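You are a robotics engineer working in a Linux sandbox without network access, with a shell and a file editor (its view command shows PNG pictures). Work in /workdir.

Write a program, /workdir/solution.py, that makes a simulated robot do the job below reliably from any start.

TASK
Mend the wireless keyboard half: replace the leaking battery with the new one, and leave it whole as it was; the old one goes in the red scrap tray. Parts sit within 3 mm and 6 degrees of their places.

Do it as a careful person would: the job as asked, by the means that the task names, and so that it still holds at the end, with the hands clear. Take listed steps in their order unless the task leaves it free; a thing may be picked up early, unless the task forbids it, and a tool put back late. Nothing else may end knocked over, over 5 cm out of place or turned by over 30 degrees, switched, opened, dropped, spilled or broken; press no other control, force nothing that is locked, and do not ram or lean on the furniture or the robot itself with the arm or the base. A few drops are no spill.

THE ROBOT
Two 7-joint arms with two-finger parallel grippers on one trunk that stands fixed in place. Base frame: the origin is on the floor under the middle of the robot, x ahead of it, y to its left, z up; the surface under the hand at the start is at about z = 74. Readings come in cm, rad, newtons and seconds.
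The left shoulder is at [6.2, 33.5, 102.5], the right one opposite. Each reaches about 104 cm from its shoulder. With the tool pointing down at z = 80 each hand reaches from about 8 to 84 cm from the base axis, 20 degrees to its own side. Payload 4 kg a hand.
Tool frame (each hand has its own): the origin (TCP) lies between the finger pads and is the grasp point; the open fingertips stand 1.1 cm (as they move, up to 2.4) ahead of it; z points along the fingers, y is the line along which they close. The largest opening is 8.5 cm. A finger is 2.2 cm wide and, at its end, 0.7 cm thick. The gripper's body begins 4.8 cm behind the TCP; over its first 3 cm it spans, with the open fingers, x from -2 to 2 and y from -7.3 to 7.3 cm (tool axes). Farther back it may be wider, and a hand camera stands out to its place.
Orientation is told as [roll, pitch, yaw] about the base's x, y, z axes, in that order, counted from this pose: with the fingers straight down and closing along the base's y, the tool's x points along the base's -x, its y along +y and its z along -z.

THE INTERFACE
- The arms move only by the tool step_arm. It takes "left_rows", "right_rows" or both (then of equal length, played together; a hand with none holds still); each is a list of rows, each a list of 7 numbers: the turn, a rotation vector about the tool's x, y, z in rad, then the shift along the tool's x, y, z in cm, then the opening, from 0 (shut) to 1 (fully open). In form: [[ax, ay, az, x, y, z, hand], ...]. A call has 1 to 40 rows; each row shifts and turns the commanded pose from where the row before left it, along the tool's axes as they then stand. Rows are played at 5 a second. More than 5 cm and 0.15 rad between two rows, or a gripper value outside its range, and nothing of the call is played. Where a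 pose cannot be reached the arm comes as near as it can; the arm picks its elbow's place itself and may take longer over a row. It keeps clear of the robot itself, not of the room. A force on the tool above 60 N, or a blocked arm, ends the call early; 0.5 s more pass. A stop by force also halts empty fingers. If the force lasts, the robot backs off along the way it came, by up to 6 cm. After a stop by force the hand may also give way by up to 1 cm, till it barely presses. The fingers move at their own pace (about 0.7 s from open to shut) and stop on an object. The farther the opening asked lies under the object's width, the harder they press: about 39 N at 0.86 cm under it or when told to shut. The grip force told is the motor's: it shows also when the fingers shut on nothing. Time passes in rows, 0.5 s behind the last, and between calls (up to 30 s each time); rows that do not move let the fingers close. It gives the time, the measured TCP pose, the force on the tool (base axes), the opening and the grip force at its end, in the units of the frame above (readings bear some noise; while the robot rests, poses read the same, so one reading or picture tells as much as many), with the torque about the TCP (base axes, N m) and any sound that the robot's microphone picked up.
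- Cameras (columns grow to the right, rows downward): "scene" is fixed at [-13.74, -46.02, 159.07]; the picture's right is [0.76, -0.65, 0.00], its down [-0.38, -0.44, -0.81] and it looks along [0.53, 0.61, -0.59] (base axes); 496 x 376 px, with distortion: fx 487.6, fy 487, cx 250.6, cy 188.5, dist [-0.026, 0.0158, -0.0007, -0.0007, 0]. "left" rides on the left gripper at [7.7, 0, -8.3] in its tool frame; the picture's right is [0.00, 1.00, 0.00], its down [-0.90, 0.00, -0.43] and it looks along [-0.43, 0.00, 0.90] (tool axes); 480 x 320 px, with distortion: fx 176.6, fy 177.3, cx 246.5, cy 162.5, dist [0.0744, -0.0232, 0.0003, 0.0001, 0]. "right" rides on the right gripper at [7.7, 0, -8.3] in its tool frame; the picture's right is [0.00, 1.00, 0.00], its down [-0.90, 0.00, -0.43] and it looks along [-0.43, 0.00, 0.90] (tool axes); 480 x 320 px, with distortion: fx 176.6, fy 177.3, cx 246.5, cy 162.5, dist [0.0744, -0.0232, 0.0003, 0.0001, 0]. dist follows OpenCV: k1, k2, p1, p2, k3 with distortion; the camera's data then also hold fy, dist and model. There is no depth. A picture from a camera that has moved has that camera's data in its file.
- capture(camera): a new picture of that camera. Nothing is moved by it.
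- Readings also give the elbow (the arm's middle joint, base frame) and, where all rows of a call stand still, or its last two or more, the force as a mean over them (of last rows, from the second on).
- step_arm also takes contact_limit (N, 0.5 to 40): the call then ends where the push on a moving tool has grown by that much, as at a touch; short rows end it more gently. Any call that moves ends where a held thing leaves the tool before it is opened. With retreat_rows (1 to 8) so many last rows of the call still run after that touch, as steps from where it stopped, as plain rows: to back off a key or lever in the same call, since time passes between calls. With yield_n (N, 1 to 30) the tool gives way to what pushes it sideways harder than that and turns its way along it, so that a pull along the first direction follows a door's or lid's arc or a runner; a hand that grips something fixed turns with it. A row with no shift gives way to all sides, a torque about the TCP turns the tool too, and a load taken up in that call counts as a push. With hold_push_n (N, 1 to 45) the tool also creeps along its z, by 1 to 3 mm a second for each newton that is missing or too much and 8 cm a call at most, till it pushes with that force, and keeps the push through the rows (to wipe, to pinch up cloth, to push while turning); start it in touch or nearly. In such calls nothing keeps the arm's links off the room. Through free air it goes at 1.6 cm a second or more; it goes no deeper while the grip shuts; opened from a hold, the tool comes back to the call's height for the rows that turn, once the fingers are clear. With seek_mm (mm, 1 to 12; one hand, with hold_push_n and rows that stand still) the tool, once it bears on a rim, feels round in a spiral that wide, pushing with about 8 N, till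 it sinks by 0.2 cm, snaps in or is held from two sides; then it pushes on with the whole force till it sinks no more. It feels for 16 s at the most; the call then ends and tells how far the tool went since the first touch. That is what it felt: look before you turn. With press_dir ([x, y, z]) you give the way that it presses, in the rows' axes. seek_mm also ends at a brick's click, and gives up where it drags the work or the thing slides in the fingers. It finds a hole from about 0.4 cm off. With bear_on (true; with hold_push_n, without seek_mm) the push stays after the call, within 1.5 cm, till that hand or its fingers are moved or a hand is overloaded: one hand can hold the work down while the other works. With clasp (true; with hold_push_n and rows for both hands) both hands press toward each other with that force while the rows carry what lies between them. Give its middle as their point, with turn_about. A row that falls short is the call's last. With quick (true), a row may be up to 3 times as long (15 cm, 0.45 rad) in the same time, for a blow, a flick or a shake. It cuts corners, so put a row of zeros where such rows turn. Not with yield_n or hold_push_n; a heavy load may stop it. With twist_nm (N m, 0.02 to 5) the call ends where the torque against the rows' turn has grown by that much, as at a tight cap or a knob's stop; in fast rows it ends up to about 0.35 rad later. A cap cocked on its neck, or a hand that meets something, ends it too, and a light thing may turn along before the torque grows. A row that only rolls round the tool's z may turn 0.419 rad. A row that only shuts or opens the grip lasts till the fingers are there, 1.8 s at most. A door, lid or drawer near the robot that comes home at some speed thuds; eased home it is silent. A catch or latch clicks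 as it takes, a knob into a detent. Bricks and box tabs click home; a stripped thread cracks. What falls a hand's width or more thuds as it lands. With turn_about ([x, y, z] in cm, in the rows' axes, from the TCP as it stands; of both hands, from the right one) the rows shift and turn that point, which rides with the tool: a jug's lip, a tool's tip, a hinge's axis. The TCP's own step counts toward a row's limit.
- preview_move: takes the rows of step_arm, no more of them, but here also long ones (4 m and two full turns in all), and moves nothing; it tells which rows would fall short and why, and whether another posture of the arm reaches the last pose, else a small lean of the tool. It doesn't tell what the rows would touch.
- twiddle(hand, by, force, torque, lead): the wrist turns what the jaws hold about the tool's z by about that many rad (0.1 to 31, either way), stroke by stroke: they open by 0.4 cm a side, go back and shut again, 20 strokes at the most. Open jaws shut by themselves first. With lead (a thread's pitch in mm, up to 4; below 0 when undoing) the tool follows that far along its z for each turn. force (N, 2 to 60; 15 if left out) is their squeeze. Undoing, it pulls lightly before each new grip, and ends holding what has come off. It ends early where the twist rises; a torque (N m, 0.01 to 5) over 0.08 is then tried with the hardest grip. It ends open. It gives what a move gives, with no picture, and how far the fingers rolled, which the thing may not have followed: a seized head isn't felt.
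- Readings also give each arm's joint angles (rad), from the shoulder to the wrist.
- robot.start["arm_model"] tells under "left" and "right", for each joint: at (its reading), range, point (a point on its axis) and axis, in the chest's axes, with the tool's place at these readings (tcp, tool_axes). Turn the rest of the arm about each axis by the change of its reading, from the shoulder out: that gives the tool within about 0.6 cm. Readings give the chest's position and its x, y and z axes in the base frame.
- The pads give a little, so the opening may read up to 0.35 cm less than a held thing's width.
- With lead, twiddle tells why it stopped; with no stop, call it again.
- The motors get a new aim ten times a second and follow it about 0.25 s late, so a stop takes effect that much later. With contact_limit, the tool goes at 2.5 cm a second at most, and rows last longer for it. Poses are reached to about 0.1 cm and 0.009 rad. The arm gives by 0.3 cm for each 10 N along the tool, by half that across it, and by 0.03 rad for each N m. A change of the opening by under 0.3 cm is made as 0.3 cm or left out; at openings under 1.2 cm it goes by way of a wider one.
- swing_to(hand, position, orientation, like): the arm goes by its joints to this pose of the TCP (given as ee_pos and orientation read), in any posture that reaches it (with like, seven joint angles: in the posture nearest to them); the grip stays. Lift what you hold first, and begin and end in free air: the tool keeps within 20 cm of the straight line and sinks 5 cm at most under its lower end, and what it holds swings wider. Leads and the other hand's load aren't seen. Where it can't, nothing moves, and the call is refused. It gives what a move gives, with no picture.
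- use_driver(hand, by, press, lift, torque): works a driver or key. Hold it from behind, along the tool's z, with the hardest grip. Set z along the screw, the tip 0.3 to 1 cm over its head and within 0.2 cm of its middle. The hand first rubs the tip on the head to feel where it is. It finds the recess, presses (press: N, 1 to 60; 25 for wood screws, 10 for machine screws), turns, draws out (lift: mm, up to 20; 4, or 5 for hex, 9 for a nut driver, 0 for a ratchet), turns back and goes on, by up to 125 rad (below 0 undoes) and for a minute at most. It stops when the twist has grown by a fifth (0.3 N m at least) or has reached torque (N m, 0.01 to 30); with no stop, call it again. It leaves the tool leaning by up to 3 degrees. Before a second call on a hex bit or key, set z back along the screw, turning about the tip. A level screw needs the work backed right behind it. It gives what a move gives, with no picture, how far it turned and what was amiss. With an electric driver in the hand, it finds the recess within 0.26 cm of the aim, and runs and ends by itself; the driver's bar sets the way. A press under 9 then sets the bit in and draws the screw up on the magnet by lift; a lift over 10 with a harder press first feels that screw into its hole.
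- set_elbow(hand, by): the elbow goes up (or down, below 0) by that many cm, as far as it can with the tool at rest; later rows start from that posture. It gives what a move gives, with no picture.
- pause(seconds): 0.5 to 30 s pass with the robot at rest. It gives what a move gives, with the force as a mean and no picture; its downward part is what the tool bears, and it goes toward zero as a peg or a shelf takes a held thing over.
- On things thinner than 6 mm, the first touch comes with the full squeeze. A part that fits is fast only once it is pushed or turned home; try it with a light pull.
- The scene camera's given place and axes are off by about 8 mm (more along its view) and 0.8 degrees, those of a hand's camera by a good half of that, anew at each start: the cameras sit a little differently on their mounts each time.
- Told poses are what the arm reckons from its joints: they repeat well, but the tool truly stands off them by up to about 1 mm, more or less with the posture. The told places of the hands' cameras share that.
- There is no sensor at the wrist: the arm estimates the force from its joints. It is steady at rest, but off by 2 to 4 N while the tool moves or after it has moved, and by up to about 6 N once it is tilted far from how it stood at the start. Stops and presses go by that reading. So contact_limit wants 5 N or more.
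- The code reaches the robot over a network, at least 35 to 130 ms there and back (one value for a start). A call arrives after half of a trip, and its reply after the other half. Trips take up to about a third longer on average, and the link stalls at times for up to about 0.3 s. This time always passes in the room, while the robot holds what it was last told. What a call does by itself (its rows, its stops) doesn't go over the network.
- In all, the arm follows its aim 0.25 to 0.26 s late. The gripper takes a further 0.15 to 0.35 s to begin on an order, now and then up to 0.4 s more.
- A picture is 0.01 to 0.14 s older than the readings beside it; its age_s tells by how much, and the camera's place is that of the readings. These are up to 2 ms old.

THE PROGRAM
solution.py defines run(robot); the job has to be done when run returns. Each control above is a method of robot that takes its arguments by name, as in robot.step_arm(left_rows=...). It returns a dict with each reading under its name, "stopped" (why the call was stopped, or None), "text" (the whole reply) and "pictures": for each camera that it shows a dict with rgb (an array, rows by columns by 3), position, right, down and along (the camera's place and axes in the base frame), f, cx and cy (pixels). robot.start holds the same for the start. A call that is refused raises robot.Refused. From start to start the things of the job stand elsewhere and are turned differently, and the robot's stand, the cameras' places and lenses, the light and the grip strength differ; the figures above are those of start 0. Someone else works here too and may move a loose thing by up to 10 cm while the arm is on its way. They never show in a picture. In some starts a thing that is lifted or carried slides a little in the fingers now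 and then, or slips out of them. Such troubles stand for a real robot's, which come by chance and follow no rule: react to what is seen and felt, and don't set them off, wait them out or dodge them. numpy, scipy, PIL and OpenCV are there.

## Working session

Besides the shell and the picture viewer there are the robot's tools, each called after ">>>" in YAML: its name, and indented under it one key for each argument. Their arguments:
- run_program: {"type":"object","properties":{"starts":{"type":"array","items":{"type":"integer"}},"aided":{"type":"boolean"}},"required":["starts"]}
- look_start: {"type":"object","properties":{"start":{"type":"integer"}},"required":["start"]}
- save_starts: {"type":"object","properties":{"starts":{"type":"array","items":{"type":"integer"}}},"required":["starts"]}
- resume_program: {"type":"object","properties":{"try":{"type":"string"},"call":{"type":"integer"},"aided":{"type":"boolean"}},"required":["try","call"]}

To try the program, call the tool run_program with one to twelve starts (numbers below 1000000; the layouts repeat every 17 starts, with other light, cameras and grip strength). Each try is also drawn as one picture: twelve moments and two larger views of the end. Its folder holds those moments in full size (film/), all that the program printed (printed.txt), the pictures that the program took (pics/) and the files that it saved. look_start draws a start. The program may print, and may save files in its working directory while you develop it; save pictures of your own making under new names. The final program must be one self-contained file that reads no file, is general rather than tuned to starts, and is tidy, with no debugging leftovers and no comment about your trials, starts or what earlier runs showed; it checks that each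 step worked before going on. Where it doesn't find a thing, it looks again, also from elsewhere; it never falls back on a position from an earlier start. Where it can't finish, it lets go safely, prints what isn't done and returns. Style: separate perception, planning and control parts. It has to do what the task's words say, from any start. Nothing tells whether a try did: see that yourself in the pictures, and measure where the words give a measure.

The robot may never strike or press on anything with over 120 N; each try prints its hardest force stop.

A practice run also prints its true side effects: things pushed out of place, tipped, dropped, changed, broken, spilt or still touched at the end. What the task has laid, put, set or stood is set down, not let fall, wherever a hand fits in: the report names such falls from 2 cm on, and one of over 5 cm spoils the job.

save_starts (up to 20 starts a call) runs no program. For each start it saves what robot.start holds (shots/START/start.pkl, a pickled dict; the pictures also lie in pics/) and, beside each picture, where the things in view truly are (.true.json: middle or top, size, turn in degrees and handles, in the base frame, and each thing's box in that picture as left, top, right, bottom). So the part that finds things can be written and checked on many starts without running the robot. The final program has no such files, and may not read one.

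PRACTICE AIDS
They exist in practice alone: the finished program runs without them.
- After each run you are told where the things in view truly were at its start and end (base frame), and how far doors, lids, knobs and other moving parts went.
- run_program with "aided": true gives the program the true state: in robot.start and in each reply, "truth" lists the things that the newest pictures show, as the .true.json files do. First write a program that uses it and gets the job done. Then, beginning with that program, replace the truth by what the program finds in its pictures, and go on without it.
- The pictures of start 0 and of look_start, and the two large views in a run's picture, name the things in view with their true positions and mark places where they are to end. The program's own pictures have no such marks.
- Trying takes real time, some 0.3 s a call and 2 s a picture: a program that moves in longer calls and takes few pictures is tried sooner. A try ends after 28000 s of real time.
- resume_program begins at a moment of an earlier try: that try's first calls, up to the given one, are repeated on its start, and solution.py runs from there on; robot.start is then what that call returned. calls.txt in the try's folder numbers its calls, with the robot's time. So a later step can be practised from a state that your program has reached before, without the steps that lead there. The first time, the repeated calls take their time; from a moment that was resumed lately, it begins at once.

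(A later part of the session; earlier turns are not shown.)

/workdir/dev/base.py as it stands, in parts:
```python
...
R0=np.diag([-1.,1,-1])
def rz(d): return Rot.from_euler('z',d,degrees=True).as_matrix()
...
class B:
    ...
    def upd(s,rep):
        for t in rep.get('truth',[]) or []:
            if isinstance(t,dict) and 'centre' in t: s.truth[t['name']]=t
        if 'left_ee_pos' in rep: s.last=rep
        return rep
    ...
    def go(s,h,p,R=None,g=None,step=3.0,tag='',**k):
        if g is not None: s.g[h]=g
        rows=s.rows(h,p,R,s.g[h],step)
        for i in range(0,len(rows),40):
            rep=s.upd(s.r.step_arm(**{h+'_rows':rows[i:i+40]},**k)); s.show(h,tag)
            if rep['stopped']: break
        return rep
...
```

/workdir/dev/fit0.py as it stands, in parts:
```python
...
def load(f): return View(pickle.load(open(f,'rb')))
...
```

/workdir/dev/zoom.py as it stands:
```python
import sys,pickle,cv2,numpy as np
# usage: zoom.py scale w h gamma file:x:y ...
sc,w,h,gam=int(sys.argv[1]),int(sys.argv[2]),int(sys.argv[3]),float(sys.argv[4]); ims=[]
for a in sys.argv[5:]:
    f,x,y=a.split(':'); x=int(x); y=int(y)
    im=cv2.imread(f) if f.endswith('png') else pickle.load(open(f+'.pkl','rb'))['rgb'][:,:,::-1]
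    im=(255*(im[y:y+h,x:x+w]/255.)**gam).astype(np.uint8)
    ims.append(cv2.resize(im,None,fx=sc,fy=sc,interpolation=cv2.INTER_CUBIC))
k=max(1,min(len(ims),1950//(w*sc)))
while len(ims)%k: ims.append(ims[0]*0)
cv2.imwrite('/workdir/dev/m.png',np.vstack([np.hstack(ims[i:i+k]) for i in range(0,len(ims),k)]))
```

View /workdir/dev/all_scene.png

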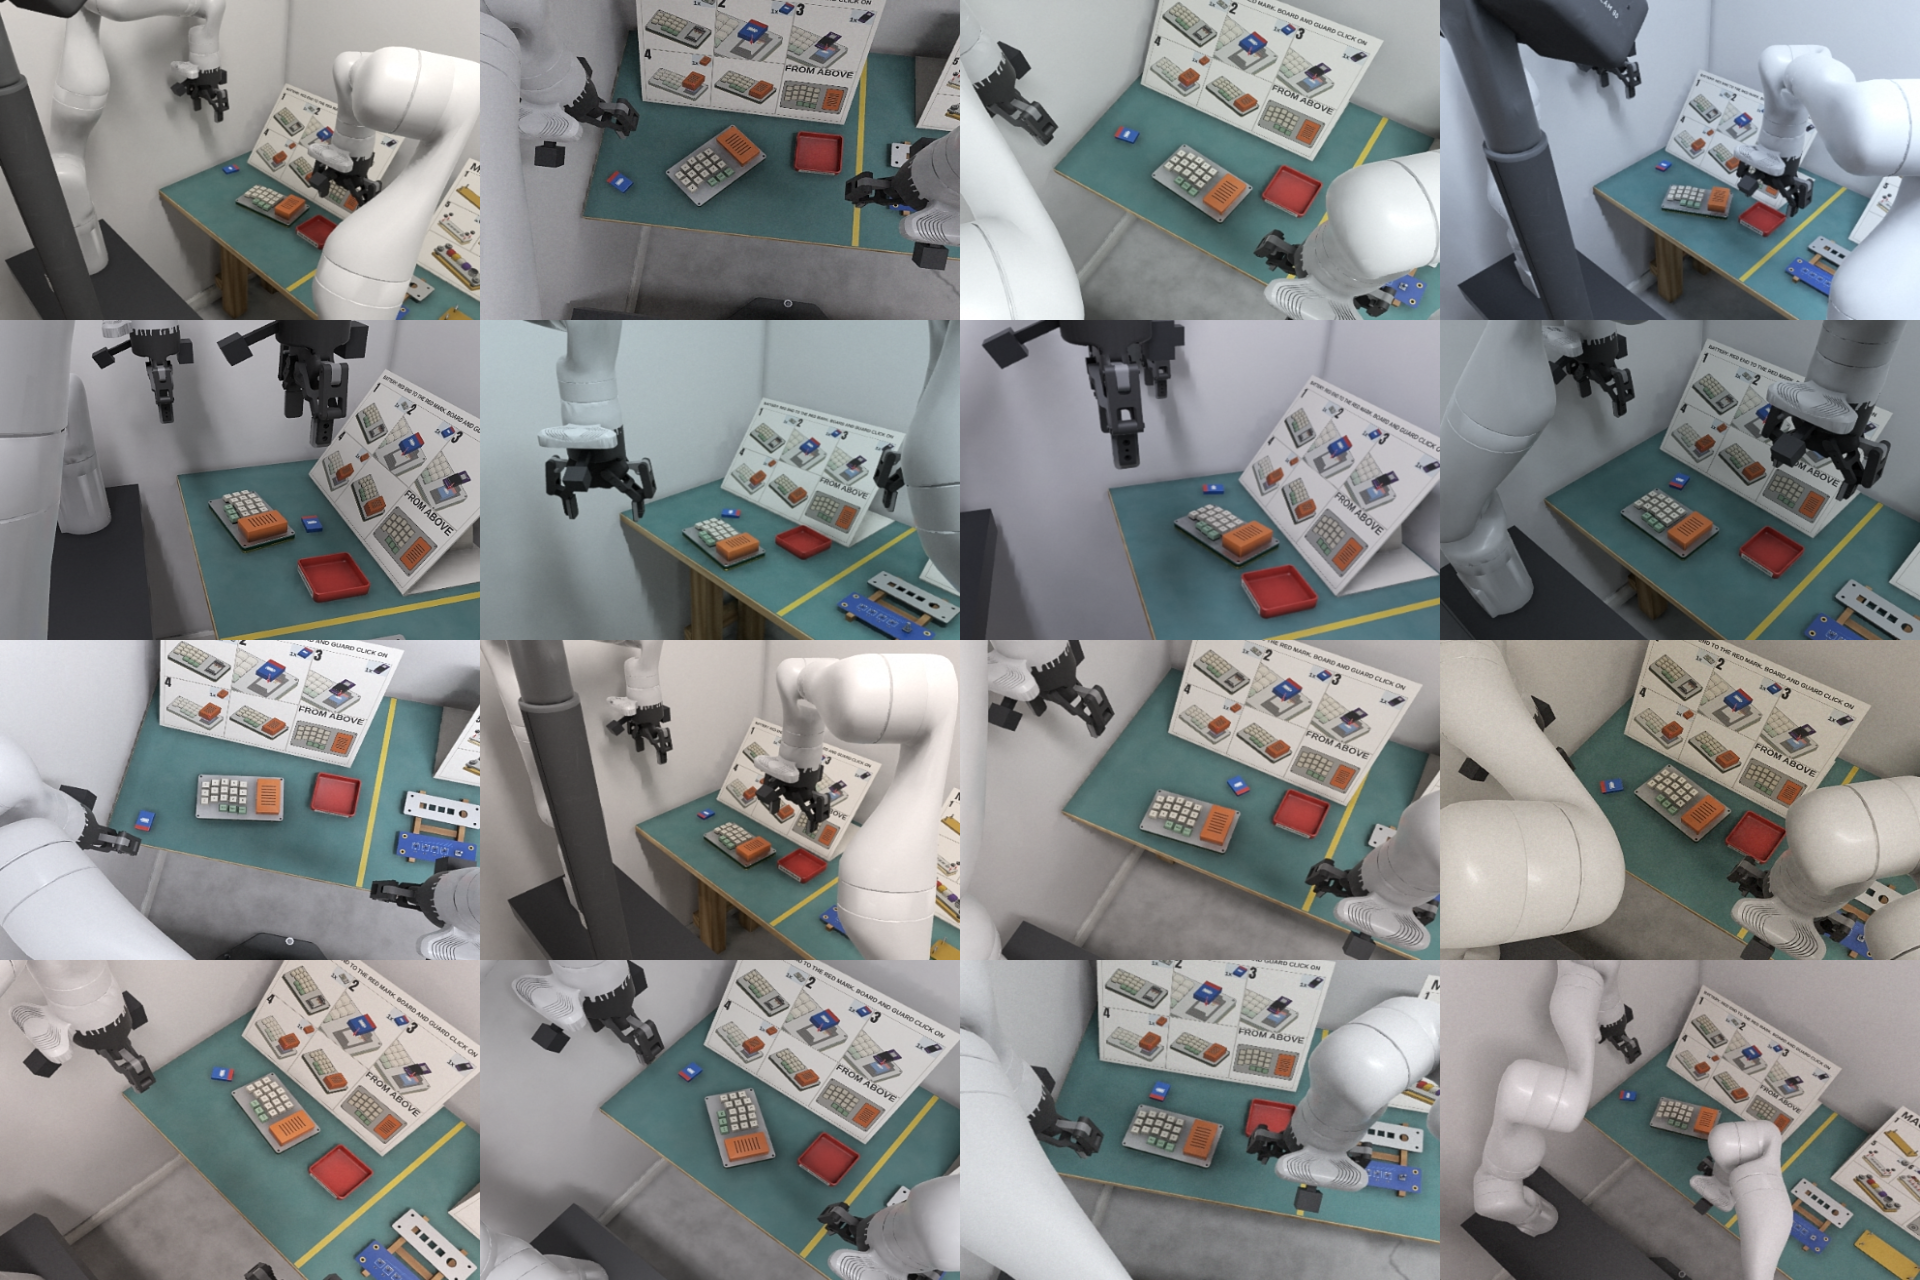

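View /workdir/dev/all_left.png

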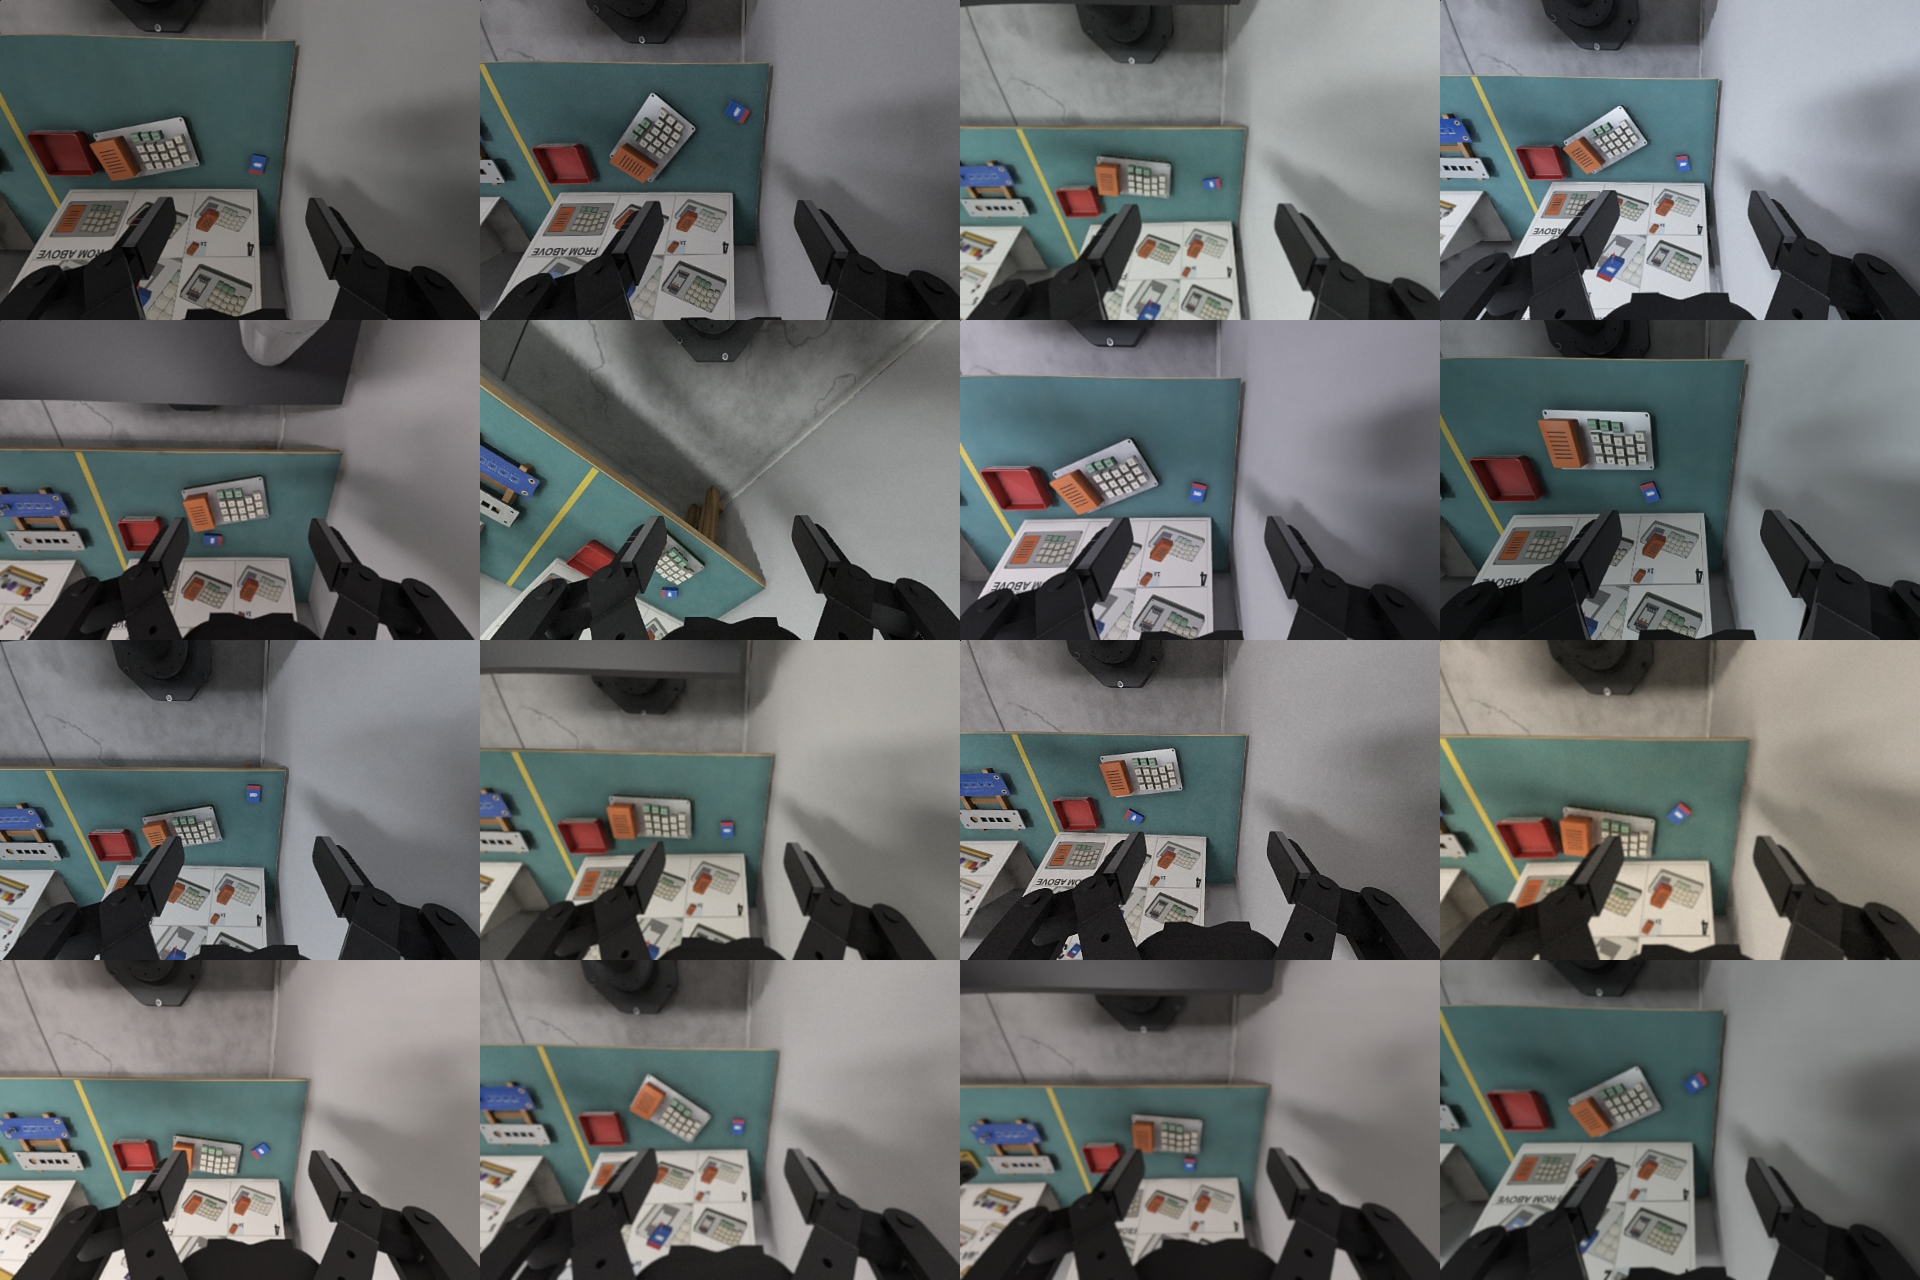

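```bash
cd /workdir; python3 - <<'E'
import json,pickle
for s in range(17):
    d=pickle.load(open(f'shots/{s}/start.pkl','rb'))
    T={}
    for c in ['left','right','scene']:
        for t in json.load(open(f'shots/{s}/pics/000_{c}.true.json'))['things']:
            if 'centre' in t: T[t['name']]=t
    f=lambda n:(tuple(round(v) for v in T[n]['centre'][:2])+(round(T[n]['yaw']),)) if n in T else None
    print(s,[round(v) for v in d['left_ee_pos']],[round(v) for v in d['right_ee_pos']],round(d['chest position'][2],1),[round(v) for v in d['pictures']['scene']['position']],'kb',f('wireless keyboard half'),'bat',f('new battery'),'tray',f('red scrap tray'),'leaf',f('battery leaflet'))
print([ (n,t['centre'],t['size']) for n,t in T.items()])
print(d.keys()); print(d['arm_model']); print(d['text'])
E
```

```text
0 [48, 41, 101] [46, -6, 99] 102.5 [-14, -46, 159] kb (54, 21, -78) bat (57, 43, -102) tray (55, 5, -90) leaf (74, 22, -90)
1 [45, 41, 104] [38, 0, 106] 102.5 [22, 19, 167] kb (50, 25, -42) bat (44, 43, -31) tray (55, 5, -90) leaf (73, 21, -91)
2 [37, 40, 108] [37, -4, 105] 102.5 [24, 2, 163] kb (53, 21, -97) bat (55, 41, 10) tray (60, 5, -90) leaf None
3 [42, 47, 109] [38, -1, 102] 102.5 [-19, -33, 165] kb (49, 27, -60) bat (55, 46, 100) tray (55, 10, -90) leaf (71, 31, -91)
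4 [23, 30, 100] [38, 2, 108] 102.5 [19, -45, 130] kb (36, 25, -79) bat (48, 21, -5) tray (45, 5, -90) leaf (64, 20, -90)
5 [46, 6, 100] [49, -39, 101] 102.5 [-11, -13, 135] kb (74, -9, -143) bat (88, -11, 175) tray (75, -27, 40) leaf None
6 [50, 42, 101] [38, 0, 109] 102.5 [33, -42, 127] kb (58, 23, -67) bat (62, 41, 75) tray (60, 5, -90) leaf (78, 23, -90)
7 [37, 40, 101] [38, 0, 108] 102.5 [-3, -14, 148] kb (38, 24, -91) bat (48, 32, 107) tray (45, 5, -90) leaf (64, 22, -90)
8 [37, 40, 105] [37, -4, 104] 102.5 [32, 19, 169] kb (55, 24, -80) bat (46, 42, 88) tray (60, 5, -90) leaf None
9 [32, 44, 103] [37, 5, 101] 102.5 [-21, -41, 157] kb (45, 27, -93) bat (48, 44, 92) tray (50, 10, -90) leaf (66, 28, -89)
10 [44, 44, 109] [38, -1, 99] 102.5 [18, 11, 161] kb (49, 29, -83) bat (61, 24, 145) tray (60, 10, -90) leaf None
11 [39, 38, 99] [37, -5, 103] 102.5 [22, -1, 162] kb (54, 22, -100) bat (50, 36, 46) tray (55, 5, -90) leaf (72, 22, -90)
12 [44, 45, 106] [37, 3, 103] 102.5 [35, 11, 163] kb (65, 34, -100) bat (64, 48, -141) tray (65, 15, -90) leaf None
13 [40, 47, 109] [38, 3, 100] 102.5 [22, 14, 164] kb (50, 33, -126) bat (54, 50, 86) tray (55, 15, -90) leaf (72, 33, -89)
14 [32, 33, 108] [38, 2, 101] 102.5 [16, 11, 162] kb (48, 23, -96) bat (58, 28, 82) tray (55, 5, -90) leaf (73, 22, -90)
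15 [47, 41, 106] [38, 1, 98] 102.5 [14, -9, 195] kb (53, 26, -65) bat (49, 44, 35) tray (55, 5, -90) leaf (74, 22, -90)
16 [46, 42, 102] [37, -4, 106] 102.5 [28, -1, 162] kb (51, 22, -118) bat (54, 37, -44) tray (55, 5, -90) leaf (72, 18, -89)
[('wireless keyboard half', [50.9, 22.1, 75.5], [17.6, 10.4, 3.1]), ('new battery', [53.8, 37.2, 74.5], [3.0, 4.4, 1.1]), ('controller guard', [48.3, 17.2, 77.1], [4.6, 7.8, 2.8]), ('macro pad board', [46.8, -17.0, 76.4], [15.6, 5.6, 2.1]), ('board rest', [51.5, -17.0, 74.7], [10.2, 17.0, 1.4]), ('red scrap tray', [55.0, 5.0, 75.2], [9.0, 9.0, 2.4]), ('four-key switch plate', [56.2, -17.0, 75.7], [15.6, 5.6, 0.5]), ('battery leaflet', [71.8, 17.6, 87.3], [42.0, 19.3, 26.5])]
dict_keys(['stopped', 'text', 't', 'left_ee_pos', 'left_orientation', 'left_ft_force', 'left_moment', 'left_width', 'left_grasp_force', 'left_joint angles', 'left_elbow', 'right_ee_pos', 'right_orientation', 'right_ft_force', 'right_moment', 'right_width', 'right_grasp_force', 'right_joint angles', 'right_elbow', 'chest position', 'chest axes', 'pictures', 'arm_model'])
{'left': {'at': [0.40177, 0.34732, 0.87092, 1.64777, -0.27541, 1.27566, -2.62079], 'range': [[-3.05433, 3.05433], [-2.19911, 2.19911], [-3.05433, 3.05433], [0.03491, 2.53073], [-3.05433, 3.05433], [-2.04204, 2.04204], [-3.05433, 3.05433]], 'point': [[6.0, 33.0, -12.84], [6.21, 33.49, 0.0], [13.05, 31.28, 19.78], [19.9, 27.92, 39.4], [37.46, 37.29, 33.17], [46.26, 42.32, 30.09], [46.27, 42.3, 13.34]], 'axis': [[0.0, 0.0, -1.0], [0.391, 0.9204, 0.0], [0.3132, -0.1331, 0.9403], [-0.4101, 0.8741, 0.2603], [0.83, 0.476, -0.2908], [-0.4975, 0.8675, 0.0001], [-0.0001, 0.0, -1.0]], 'slides': [False, False, False, False, False, False, False], 'tcp': [46.27, 42.3, -0.86], 'tool_axes': [[-1.0, 0.0002, 0.0001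], [0.0002, 1.0, 0.0], [-0.0001, 0.0, -1.0]]}, 'right': {'at': [0.6257, 0.28815, -0.15533, 1.46939, 0.04451, 1.38632, 2.35864], 'range': [[-3.05433, 3.05433], [-2.19911, 2.19911], [-3.05433, 3.05433], [0.03491, 2.53073], [-3.05433, 3.05433], [-2.04204, 2.04204], [-3.05433, 3.05433]], 'point': [[6.0, -33.0, -12.84], [6.31, -33.44, 0.0], [11.54, -30.45, 20.17], [15.94, -26.49, 40.37], [30.02, -11.58, 36.6], [37.39, -4.22, 34.66], [37.39, -4.2, 17.92]], 'axis': [[0.0, 0.0, 1.0], [-0.5857, 0.8105, 0.0], [-0.2304, -0.1665, -0.9588], [-0.6989, 0.7139, 0.044], [-0.6969, -0.6935, 0.1824], [-0.7054, 0.7089, 0.0002], [-0.0006, -0.0009, 1.0]], 'slides': [False, False, False, False, False, False, False], 'tcp': [37.39, -4.18, 3.71], 'tool_axes': [[-1.0, 0.0, -0.0006], [0.0, 1.0, 0.0009], [0.0006, 0.0009, -1.0]]}}
t: 0.0
left_ee_pos: [46.26, 42.31, 101.63]
left_orientation: [0.0, 0.0, 0.0]
left_ft_force: [0.0, 0.0, 0.0]
left_moment: [0.0, 0.0, 0.0]
left_width: 8.51
left_grasp_force: 0.0
left_joint angles: [0.401, 0.347, 0.871, 1.648, -0.276, 1.276, -2.621]
left_elbow: [19.92, 27.91, 141.89]
right_ee_pos: [37.39, -4.19, 106.19]
right_orientation: [0.0, 0.0, 0.0]
right_ft_force: [0.0, 0.0, 0.0]
right_moment: [0.0, 0.0, 0.0]
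right_width: 8.51
right_grasp_force: 0.0
right_joint angles: [0.627, 0.288, -0.155, 1.47, 0.045, 1.386, 2.358]
right_elbow: [15.88, -26.51, 142.79]
chest position: [0.01, -0.02, 102.47]
chest axes: [[1.0, 0.0, 0.0], [0.0, 1.0, 0.0], [0.0, 0.0, 1.0]]
```

```bash
cd /workdir; python3 - <<'E'
import pickle
for s in range(17):
    e=pickle.load(open(f'shots/{s}/start.pkl','rb')); print(s,e['left_joint angles'],e['right_joint angles'])
E
cat > dev/e10.py <<'E'
def mk(robot,h):
    m=robot.start['arm_model'][h]; o=np.array(robot.start['chest position'])
    def fk(q):
        R=np.eye(3); t=np.zeros(3); P=[];A=[]
        for i in range(7):
            p=np.array(m['point'][i]); a=np.array(m['axis'][i]); P.append(R@p+t); A.append(R@a)
            r=Rot.from_rotvec(a*(q[i]-m['at'][i])).as_matrix(); t=t+R@(p-r@p); R=R@r
        return R@m['tcp']+t+o,R@np.array(m['tool_axes']).T,np.array(P)+o,np.array(A)
    def ik(p,R,q,sw):
        q=np.array(q,float)
        for it in range(60):
            t,r,P,A=fk(q); u=P[5]-P[1]; u/=np.linalg.norm(u); right=np.cross(u,[0,0,1]); right/=np.linalg.norm(right); up=np.cross(right,u)
            n=right*np.cos(sw)-up*np.sin(sw)
            J=np.r_[np.cross(A,t-P).T/30,A.T,[np.r_[np.cross(A[:3],P[3]-P[:3])@n/30,0,0,0,0]]]
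            e=np.r_[(p-t)/30,Rot.from_matrix(R@r.T).as_rotvec(),-(P[3]-P[1])@n/30]
            d=np.linalg.solve(J.T@J+1e-4*np.eye(7),J.T@e); q+=d*min(1,0.3/abs(d).max())
        return q
    return fk,ik
def run(robot):
    b=B(robot); h='left'; fk,ik=mk(robot,h)
    b.go('right',[37,-30,105])
    def sw(p,yaw,s):
        R=rz(yaw)@R0; q=ik(np.array(p,float),R,b.last[h+'_joint angles'],np.radians(s)); t=b.last['t']
        try:
            rep=b.upd(robot.swing_to(hand=h,position=[float(v) for v in p],orientation=[0,0,float(np.radians(yaw))],like=[float(v) for v in q]))
            print(p,yaw,s,round(rep['t']-t,2),rep[h+'_ee_pos'],np.array(rep[h+'_joint angles'])-q,rep['stopped'],[x[:200] for x in rep['text'].split('\n') if not x.startswith(('left_','right_','chest','t:'))])
        except robot.Refused as e: print(p,yaw,s,'REF',e)
    sw([40,30,95],-30,25); sw([40,30,95],-120,25); sw([40,20,85],-180,25); sw([40,20,85],-180,45); sw([40,20,85],-180,20)
    for by in(-3,3):
        t=b.last['t']; rep=b.upd(robot.set_elbow(hand=h,by=by)); print(round(rep['t']-t,2),rep[h+'_ee_pos'],rep[h+'_elbow'])
    sw([40,20,82],-180,25); sw([32,5,82],-180,25); sw([32,5,78],-180,25); sw([32,5,82],-180,25); sw([35,40,82],-180,25)
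    sw([35,41.8,82],-180,25)
E
cat dev/base.py dev/e10.py > solution.py; sed -i 's/s.show(h,tag)$/pass/' solution.py
```

```text
0 [0.386, 0.365, 0.794, 1.613, -0.269, 1.276, -2.688] [0.358, 0.475, -0.368, 1.456, 0.175, 1.244, 2.398]
1 [0.215, 0.237, 0.531, 1.625, -0.124, 1.312, -2.805] [0.834, 0.346, 0.051, 1.377, -0.019, 1.417, 2.36]
2 [-2.22, -0.565, -1.262, 1.703, -0.539, 1.623, -2.161] [0.665, 0.304, -0.117, 1.484, 0.037, 1.354, 2.356]
3 [0.07, 0.18, 0.538, 1.531, -0.094, 1.459, -2.669] [0.784, 0.363, -0.01, 1.485, 0.003, 1.293, 2.346]
4 [-1.398, -0.641, -0.784, 2.213, -0.44, 1.429, -2.353] [0.841, 0.382, 0.016, 1.285, -0.007, 1.475, 2.318]
5 [0.377, 0.469, -0.34, 1.44, 0.159, 1.26, 2.41] [0.599, 0.494, 1.145, 1.6, -0.459, 1.346, -2.534]
6 [0.429, 0.49, 0.995, 1.534, -0.419, 1.342, -2.534] [0.792, 0.34, -0.009, 1.297, 0.003, 1.504, 2.34]
7 [-2.253, -0.586, -1.384, 1.895, -0.586, 1.401, -2.126] [0.792, 0.347, -0.012, 1.328, 0.003, 1.466, 2.337]
8 [-2.197, -0.515, -1.326, 1.782, -0.501, 1.504, -2.197] [0.646, 0.291, -0.119, 1.52, 0.035, 1.333, 2.37]
9 [-0.267, -0.045, 0.143, 1.951, 0.007, 1.234, -2.737] [0.871, 0.461, -0.01, 1.365, 0.005, 1.312, 2.26]
10 [0.454, 0.279, 1.011, 1.497, -0.236, 1.494, -2.585] [0.766, 0.38, -0.03, 1.562, 0.012, 1.201, 2.346]
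11 [-2.265, -0.689, -1.395, 1.892, -0.686, 1.431, -2.108] [0.628, 0.3, -0.141, 1.567, 0.044, 1.276, 2.365]
12 [0.499, 0.312, 1.091, 1.59, -0.279, 1.41, -2.524] [0.901, 0.428, 0.07, 1.368, -0.03, 1.347, 2.311]
13 [-0.021, 0.126, 0.433, 1.581, -0.056, 1.445, -2.686] [0.853, 0.445, 0.0, 1.435, 0.0, 1.262, 2.286]
14 [-1.676, -0.464, -1.037, 1.848, -0.396, 1.545, -2.443] [0.81, 0.424, -0.042, 1.442, 0.019, 1.274, 2.286]
15 [0.625, 0.459, 1.276, 1.541, -0.442, 1.47, -2.473] [0.787, 0.417, -0.04, 1.532, 0.017, 1.19, 2.313]
16 [0.401, 0.347, 0.871, 1.648, -0.276, 1.276, -2.621] [0.627, 0.288, -0.155, 1.47, 0.045, 1.386, 2.358]
```

>>> run_program:
  starts: [7]
  aided: true

```text
start 7: the program ran to its end; ended at 31 s after 14 calls; force stops 0; side effects: none; picture: runs/011_start7/film.png
truly, at the start (base frame, cm): wireless keyboard half middle [37.6, 24.4, 75.5], turned -91.0 degrees; new battery middle [48.5, 31.8, 74.5], turned 107.0 degrees; controller guard middle [37.6, 18.8, 77.1], turned -91.0 degrees; red scrap tray top [45.0, 5.0, 74.4], turned -90.0 degrees; red scrap tray middle [45.0, 5.0, 75.2], turned -90.0 degrees; battery leaflet middle [63.7, 22.5, 87.3], turned -90.0 degrees; macro pad board middle [36.8, -17.0, 76.4], turned -89.0 degrees; four-key switch plate middle [46.2, -17.0, 75.7], turned -91.0 degrees; board rest middle [41.5, -17.0, 74.7], turned -90.0 degrees
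truly, at the end (base frame, cm): wireless keyboard half middle [37.6, 24.4, 75.5], turned -91.0 degrees; new battery middle [48.5, 31.8, 74.5], turned 107.0 degrees; controller guard middle [37.6, 18.8, 77.1], turned -91.0 degrees; red scrap tray top [45.0, 5.0, 74.4], turned -90.0 degrees; macro pad board middle [36.8, -17.0, 76.4], turned -89.0 degrees; macro pad base middle [45.0, -37.5, 75.7], turned -90.0 degrees; board rest middle [41.5, -17.0, 74.7], turned -90.0 degrees; four-key switch plate middle [46.2, -17.0, 75.7], turned -91.0 degrees; battery leaflet middle [63.7, 22.5, 87.3], turned -90.0 degrees; macro pad leaflet middle [63.7, -35.5, 87.3], turned -90.0 degrees; red scrap tray middle [45.0, 5.0, 75.2], turned -90.0 degrees
[40, 30, 95] -30 25 2.1 [40.0, 29.99, 95.0] [ 0.058 -0.047  0.102 -0.001 -0.058  0.029  0.062] None []
[40, 30, 95] -120 25 5.3 [40.03, 30.05, 95.01] [ 0.033 -0.032  0.068 -0.002 -0.041  0.022  0.048] None []
[40, 20, 85] -180 25 3.2 [39.98, 19.97, 85.01] [-0.024  0.013 -0.039 -0.001  0.032 -0.012 -0.034] None []
[40, 20, 85] -180 45 1.9 [39.95, 19.94, 85.03] [ 0.007 -0.01   0.016  0.001 -0.011  0.013  0.011] None []
[40, 20, 85] -180 20 2.1 [39.99, 20.0, 84.98] [ 0.048 -0.02   0.075 -0.001 -0.056  0.021  0.053] None []
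1.3 [40.0, 19.97, 84.99] [17.82, 10.51, 136.1]
1.4 [40.02, 19.99, 85.02] [18.7, 15.39, 138.6]
[40, 20, 82] -180 25 1.1 [40.04, 20.04, 82.0] [-0.004  0.    -0.001 -0.    -0.     0.001 -0.001] None []
[32, 5, 82] -180 25 2.3 [31.98, 4.96, 81.99] [-0.003  0.002 -0.006  0.001  0.003 -0.004 -0.007] None []
[32, 5, 78] -180 25 1.2 [32.02, 4.99, 77.95] [ 0.015 -0.009  0.025  0.001 -0.026  0.014  0.019] None []
[32, 5, 82] -180 25 1.2 [31.98, 4.94, 82.03] [-0.006  0.005 -0.01   0.001  0.005 -0.004 -0.009] None []
[35, 40, 82] -180 25 4.4 [35.02, 39.96, 82.03] [ 0.023 -0.014  0.039 -0.001 -0.029  0.021  0.028] None []
[35, 41.8, 82] -180 25 1.0 [34.99, 41.79, 82.05] [ 0.029 -0.018  0.048 -0.001 -0.034  0.025  0.034] None []
```

```bash
cd /workdir; ls runs/010_start4/*.pkl | xargs -n1 basename | tr '\n' ' '; R=runs/010_start4; python3 dev/zoom.py 4 160 150 0.8 $R/04_hover:165:110 $R/07_hover:165:110 $R/10_hover:165:110 $R/14_held:165:130 $R/17_held:165:130 $R/20_held:165:130
```

```text
01_cal.pkl 02_cal.pkl 03_cal.pkl 04_hover.pkl 05_held.pkl 06_after.pkl 07_hover.pkl 08_held.pkl 09_after.pkl 10_hover.pkl 11_held.pkl 12_after.pkl 13_hover.pkl 14_held.pkl 15_after.pkl 16_hover.pkl 17_held.pkl 18_after.pkl 19_hover.pkl 20_held.pkl 21_after.pkl 
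```

View /workdir/dev/m.png

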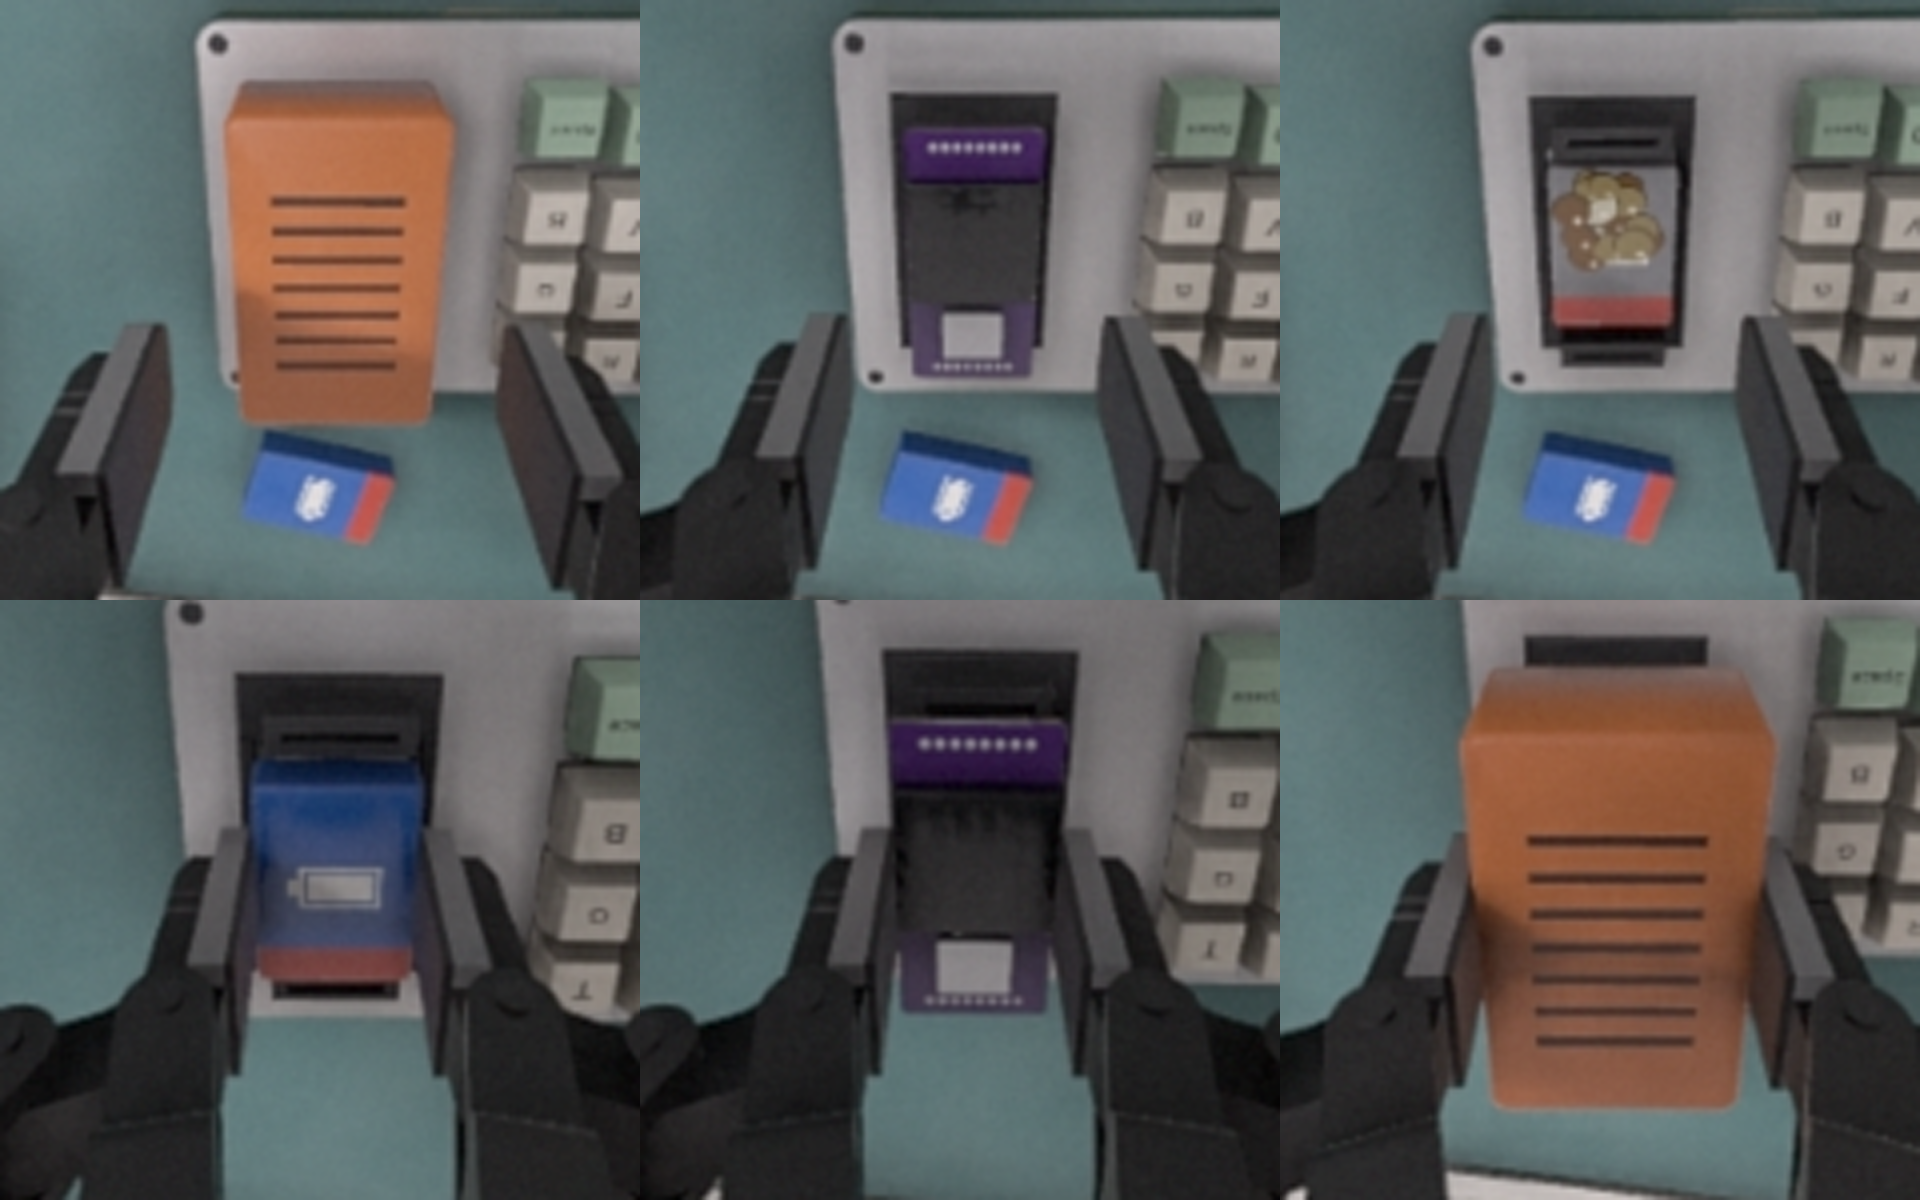

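```bash
cd /workdir; cat > dev/c1.py <<'E'
import pickle,cv2,numpy as np,glob,sys
MAT,ORANGE,RED,BLUE,PURPLE,GREEN,YELLOW,LIGHT,DARK=(1<<i for i in range(9))
HUES=[(RED,335,370,.35),(ORANGE,10,38,.35),(YELLOW,38,75,.3),(GREEN,100,158,.13),(MAT,158,205,.15),(BLUE,208,245,.35),(PURPLE,250,305,.22)]
def gains(rgb):
    px=cv2.blur(rgb,(5,5)).reshape(-1,3).astype(float)[::7]; px=px[(px.min(1)>50)&(px.max(1)<245)]; px/=px.mean(1,keepdims=True); g=np.ones(3)
    for lim in(.3,.15,.08):
        q=px*g; g=1/np.median(px[np.ptp(q,axis=1)<lim],0)
    return g
def classify(rgb,g):
    h,s,v=cv2.split(cv2.cvtColor((cv2.GaussianBlur(rgb.astype(np.float32),(0,0),.6)*g).astype(np.float32),cv2.COLOR_RGB2HSV))
    ref=np.percentile(v,70)
    L=np.where(v<.5*ref,DARK,LIGHT)
    for f,lo,hi,sm in HUES: L[((h-lo)%360<hi-lo)&(s>sm)&(s*v>.09*ref)]=f
    return L
PAL={MAT:(120,120,0),ORANGE:(0,140,255),RED:(0,0,220),BLUE:(255,60,0),PURPLE:(200,0,170),GREEN:(0,255,0),YELLOW:(0,255,255),LIGHT:(200,200,200),DARK:(20,20,20)}
def draw(L):
    o=np.zeros(L.shape+(3,),np.uint8)
    for k,c in PAL.items(): o[L==k]=c
    return o
if __name__=='__main__':
    ims=[]
    for s in range(17):
        d=pickle.load(open(f'shots/{s}/start.pkl','rb')); p=d['pictures']['left']['rgb']; g=gains(p); ims.append(draw(classify(p,g))[:280,:320])
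    for s in(4,7,10,11,14,16):
        d=pickle.load(open(f'shots/{s}/start.pkl','rb')); g=gains(d['pictures']['left']['rgb'])
        if s==7: continue
        for n in('10','17'):
            p=pickle.load(open(glob.glob(f'runs/010_start{s}/{n}_*.pkl')[0],'rb'))['rgb']; print(s,g.round(3),gains(p).round(3)); ims.append(draw(classify(p,g))[40:,40:360])
    while len(ims)%6: ims.append(ims[0]*0)
    cv2.imwrite('dev/m.png',np.vstack([np.hstack(ims[i:i+6]) for i in range(0,len(ims),6)]))
E
python3 dev/c1.py
```

```text
4 [0.978 1.018 1.006] [1.224 0.923 0.91 ]
4 [0.978 1.018 1.006] [1.23  0.921 0.908]Traceback (most recent call last):
  File "/workdir/dev/c1.py", line 28, in <module>
    p=pickle.load(open(glob.glob(f'runs/010_start{s}/{n}_*.pkl')[0],'rb'))['rgb']; print(s,g.round(3),gains(p).round(3)); ims.append(draw(classify(p,g))[40:,40:360])
                       ~~~~~~~~~~~~~~~~~~~~~~~~~~~~~~~~~~~~~~~~~^^^
IndexError: list index out of range
```

View /workdir/dev/m.png

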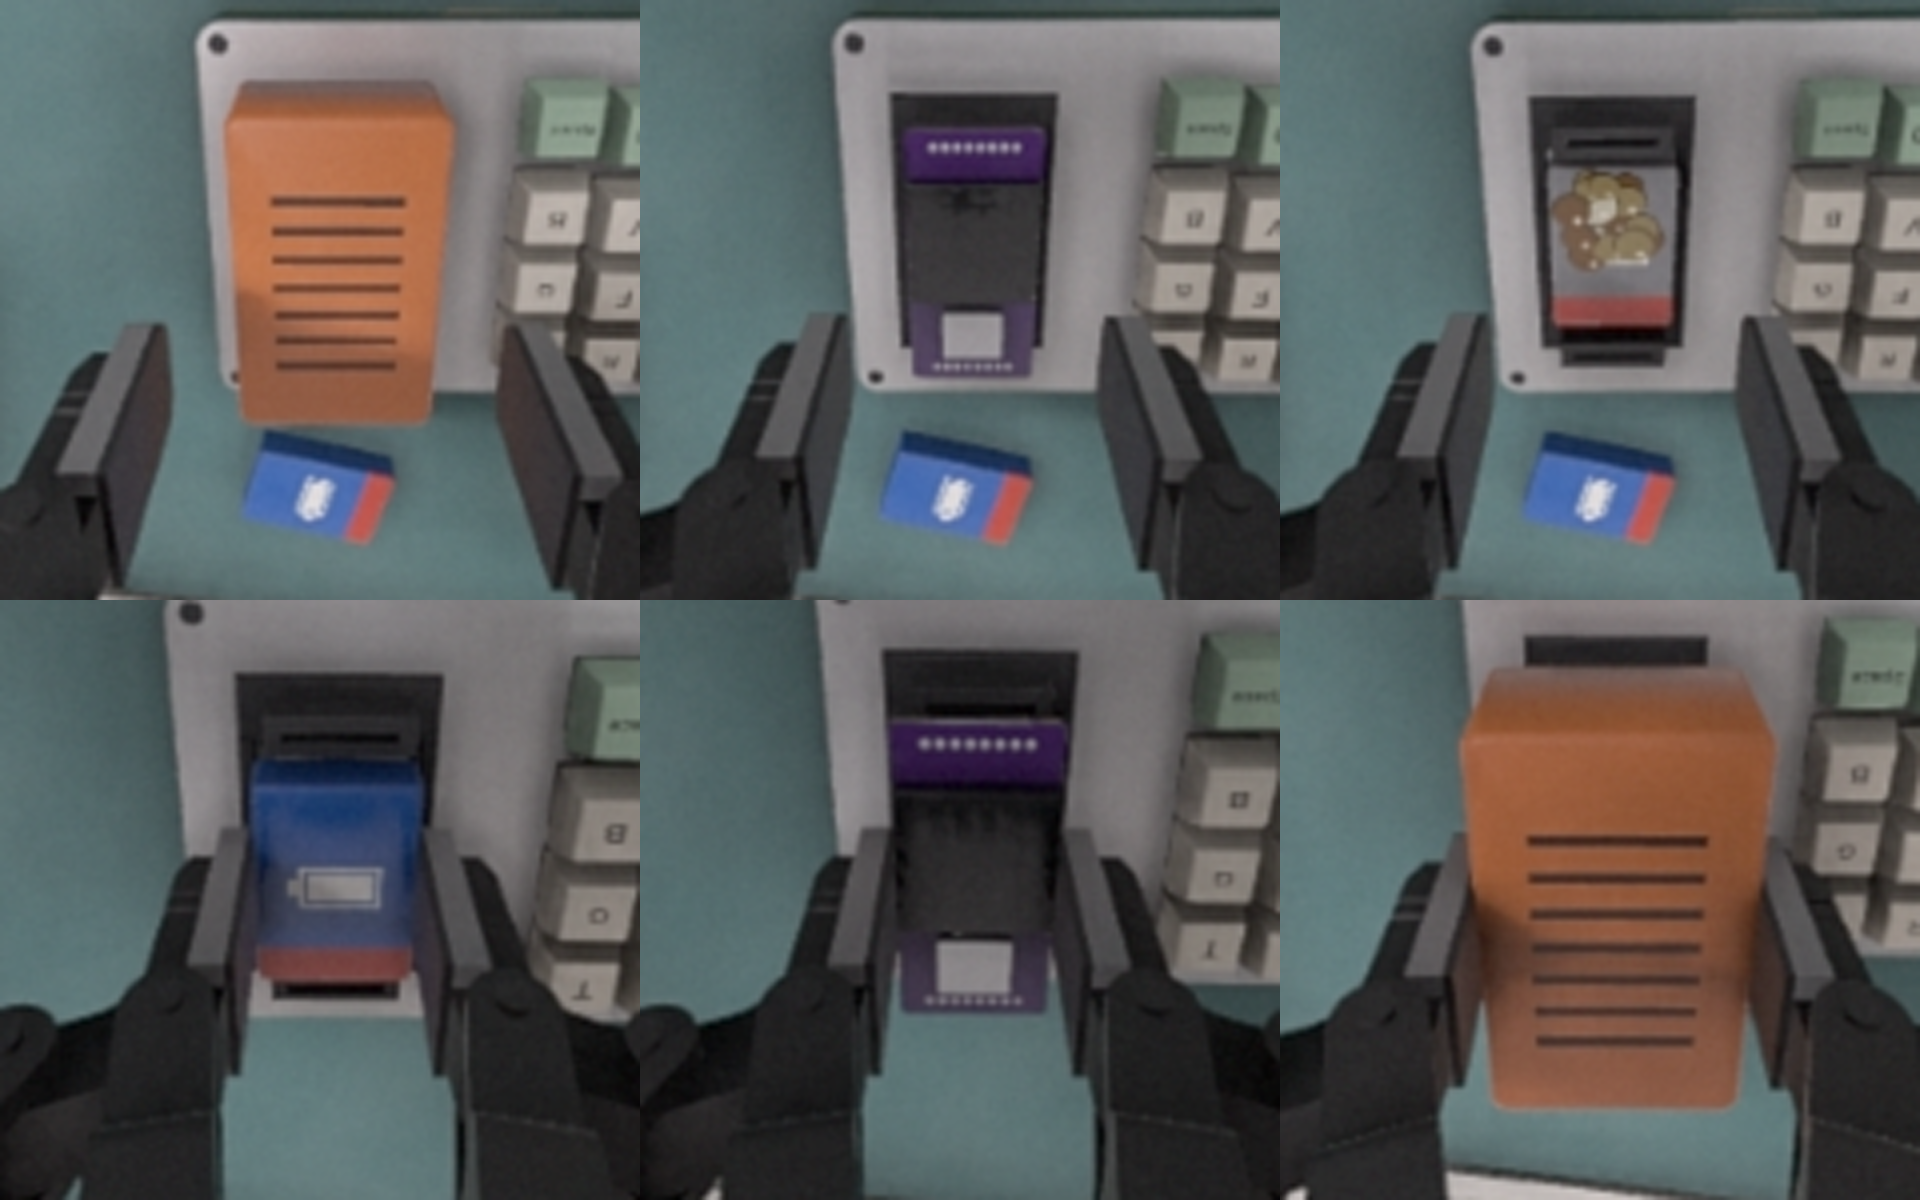

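```bash
cd /workdir; python3 - <<'E'
import re
s=open('dev/c1.py').read()
a=s.index('def gains'); b=s.index('def classify')
s=s[:a]+'''def gains(rgb):
    px=cv2.blur(rgb,(5,5)).reshape(-1,3).astype(float); px=px[px.max(1)<245]; w=np.median(px[px.min(1)>=np.percentile(px.min(1),80)],0)
    return w.mean()/w
'''+s[b:]
s=s.replace("(4,7,10,11,14,16)","(4,10,11,14,16)").replace("for n in('10','17'):","for n in(-2,-5):").replace("glob.glob(f'runs/010_start{s}/{n}_*.pkl')[0]","sorted(glob.glob(f'runs/010_start{s}/*.pkl'))[n]")
open('dev/c1.py','w').write(s)
E
python3 dev/c1.py; for d in runs/010*; do echo $d $(ls $d/*.pkl | wc -l); done
```

```text
4 [0.974 1.017 1.01 ] [1.038 0.986 0.978]
4 [0.974 1.017 1.01 ] [1. 1. 1.]
10 [0.989 1.009 1.002] [1.035 0.988 0.979]
10 [0.989 1.009 1.002] [0.98  1.007 1.014]
11 [0.943 0.992 1.074] [0.94  0.991 1.079]
11 [0.943 0.992 1.074] [0.935 0.993 1.083]
14 [0.976 1.009 1.016] [0.971 0.988 1.044]
14 [0.976 1.009 1.016] [0.965 0.993 1.045]
16 [0.995 0.995 1.009] [0.976 0.985 1.042]
16 [0.995 0.995 1.009] [0.989 0.989 1.023]
runs/010_start10 6
runs/010_start11 9
runs/010_start14 21
runs/010_start16 21
runs/010_start24 23
runs/010_start28 21
runs/010_start4 21
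runs/010_start41 21
```

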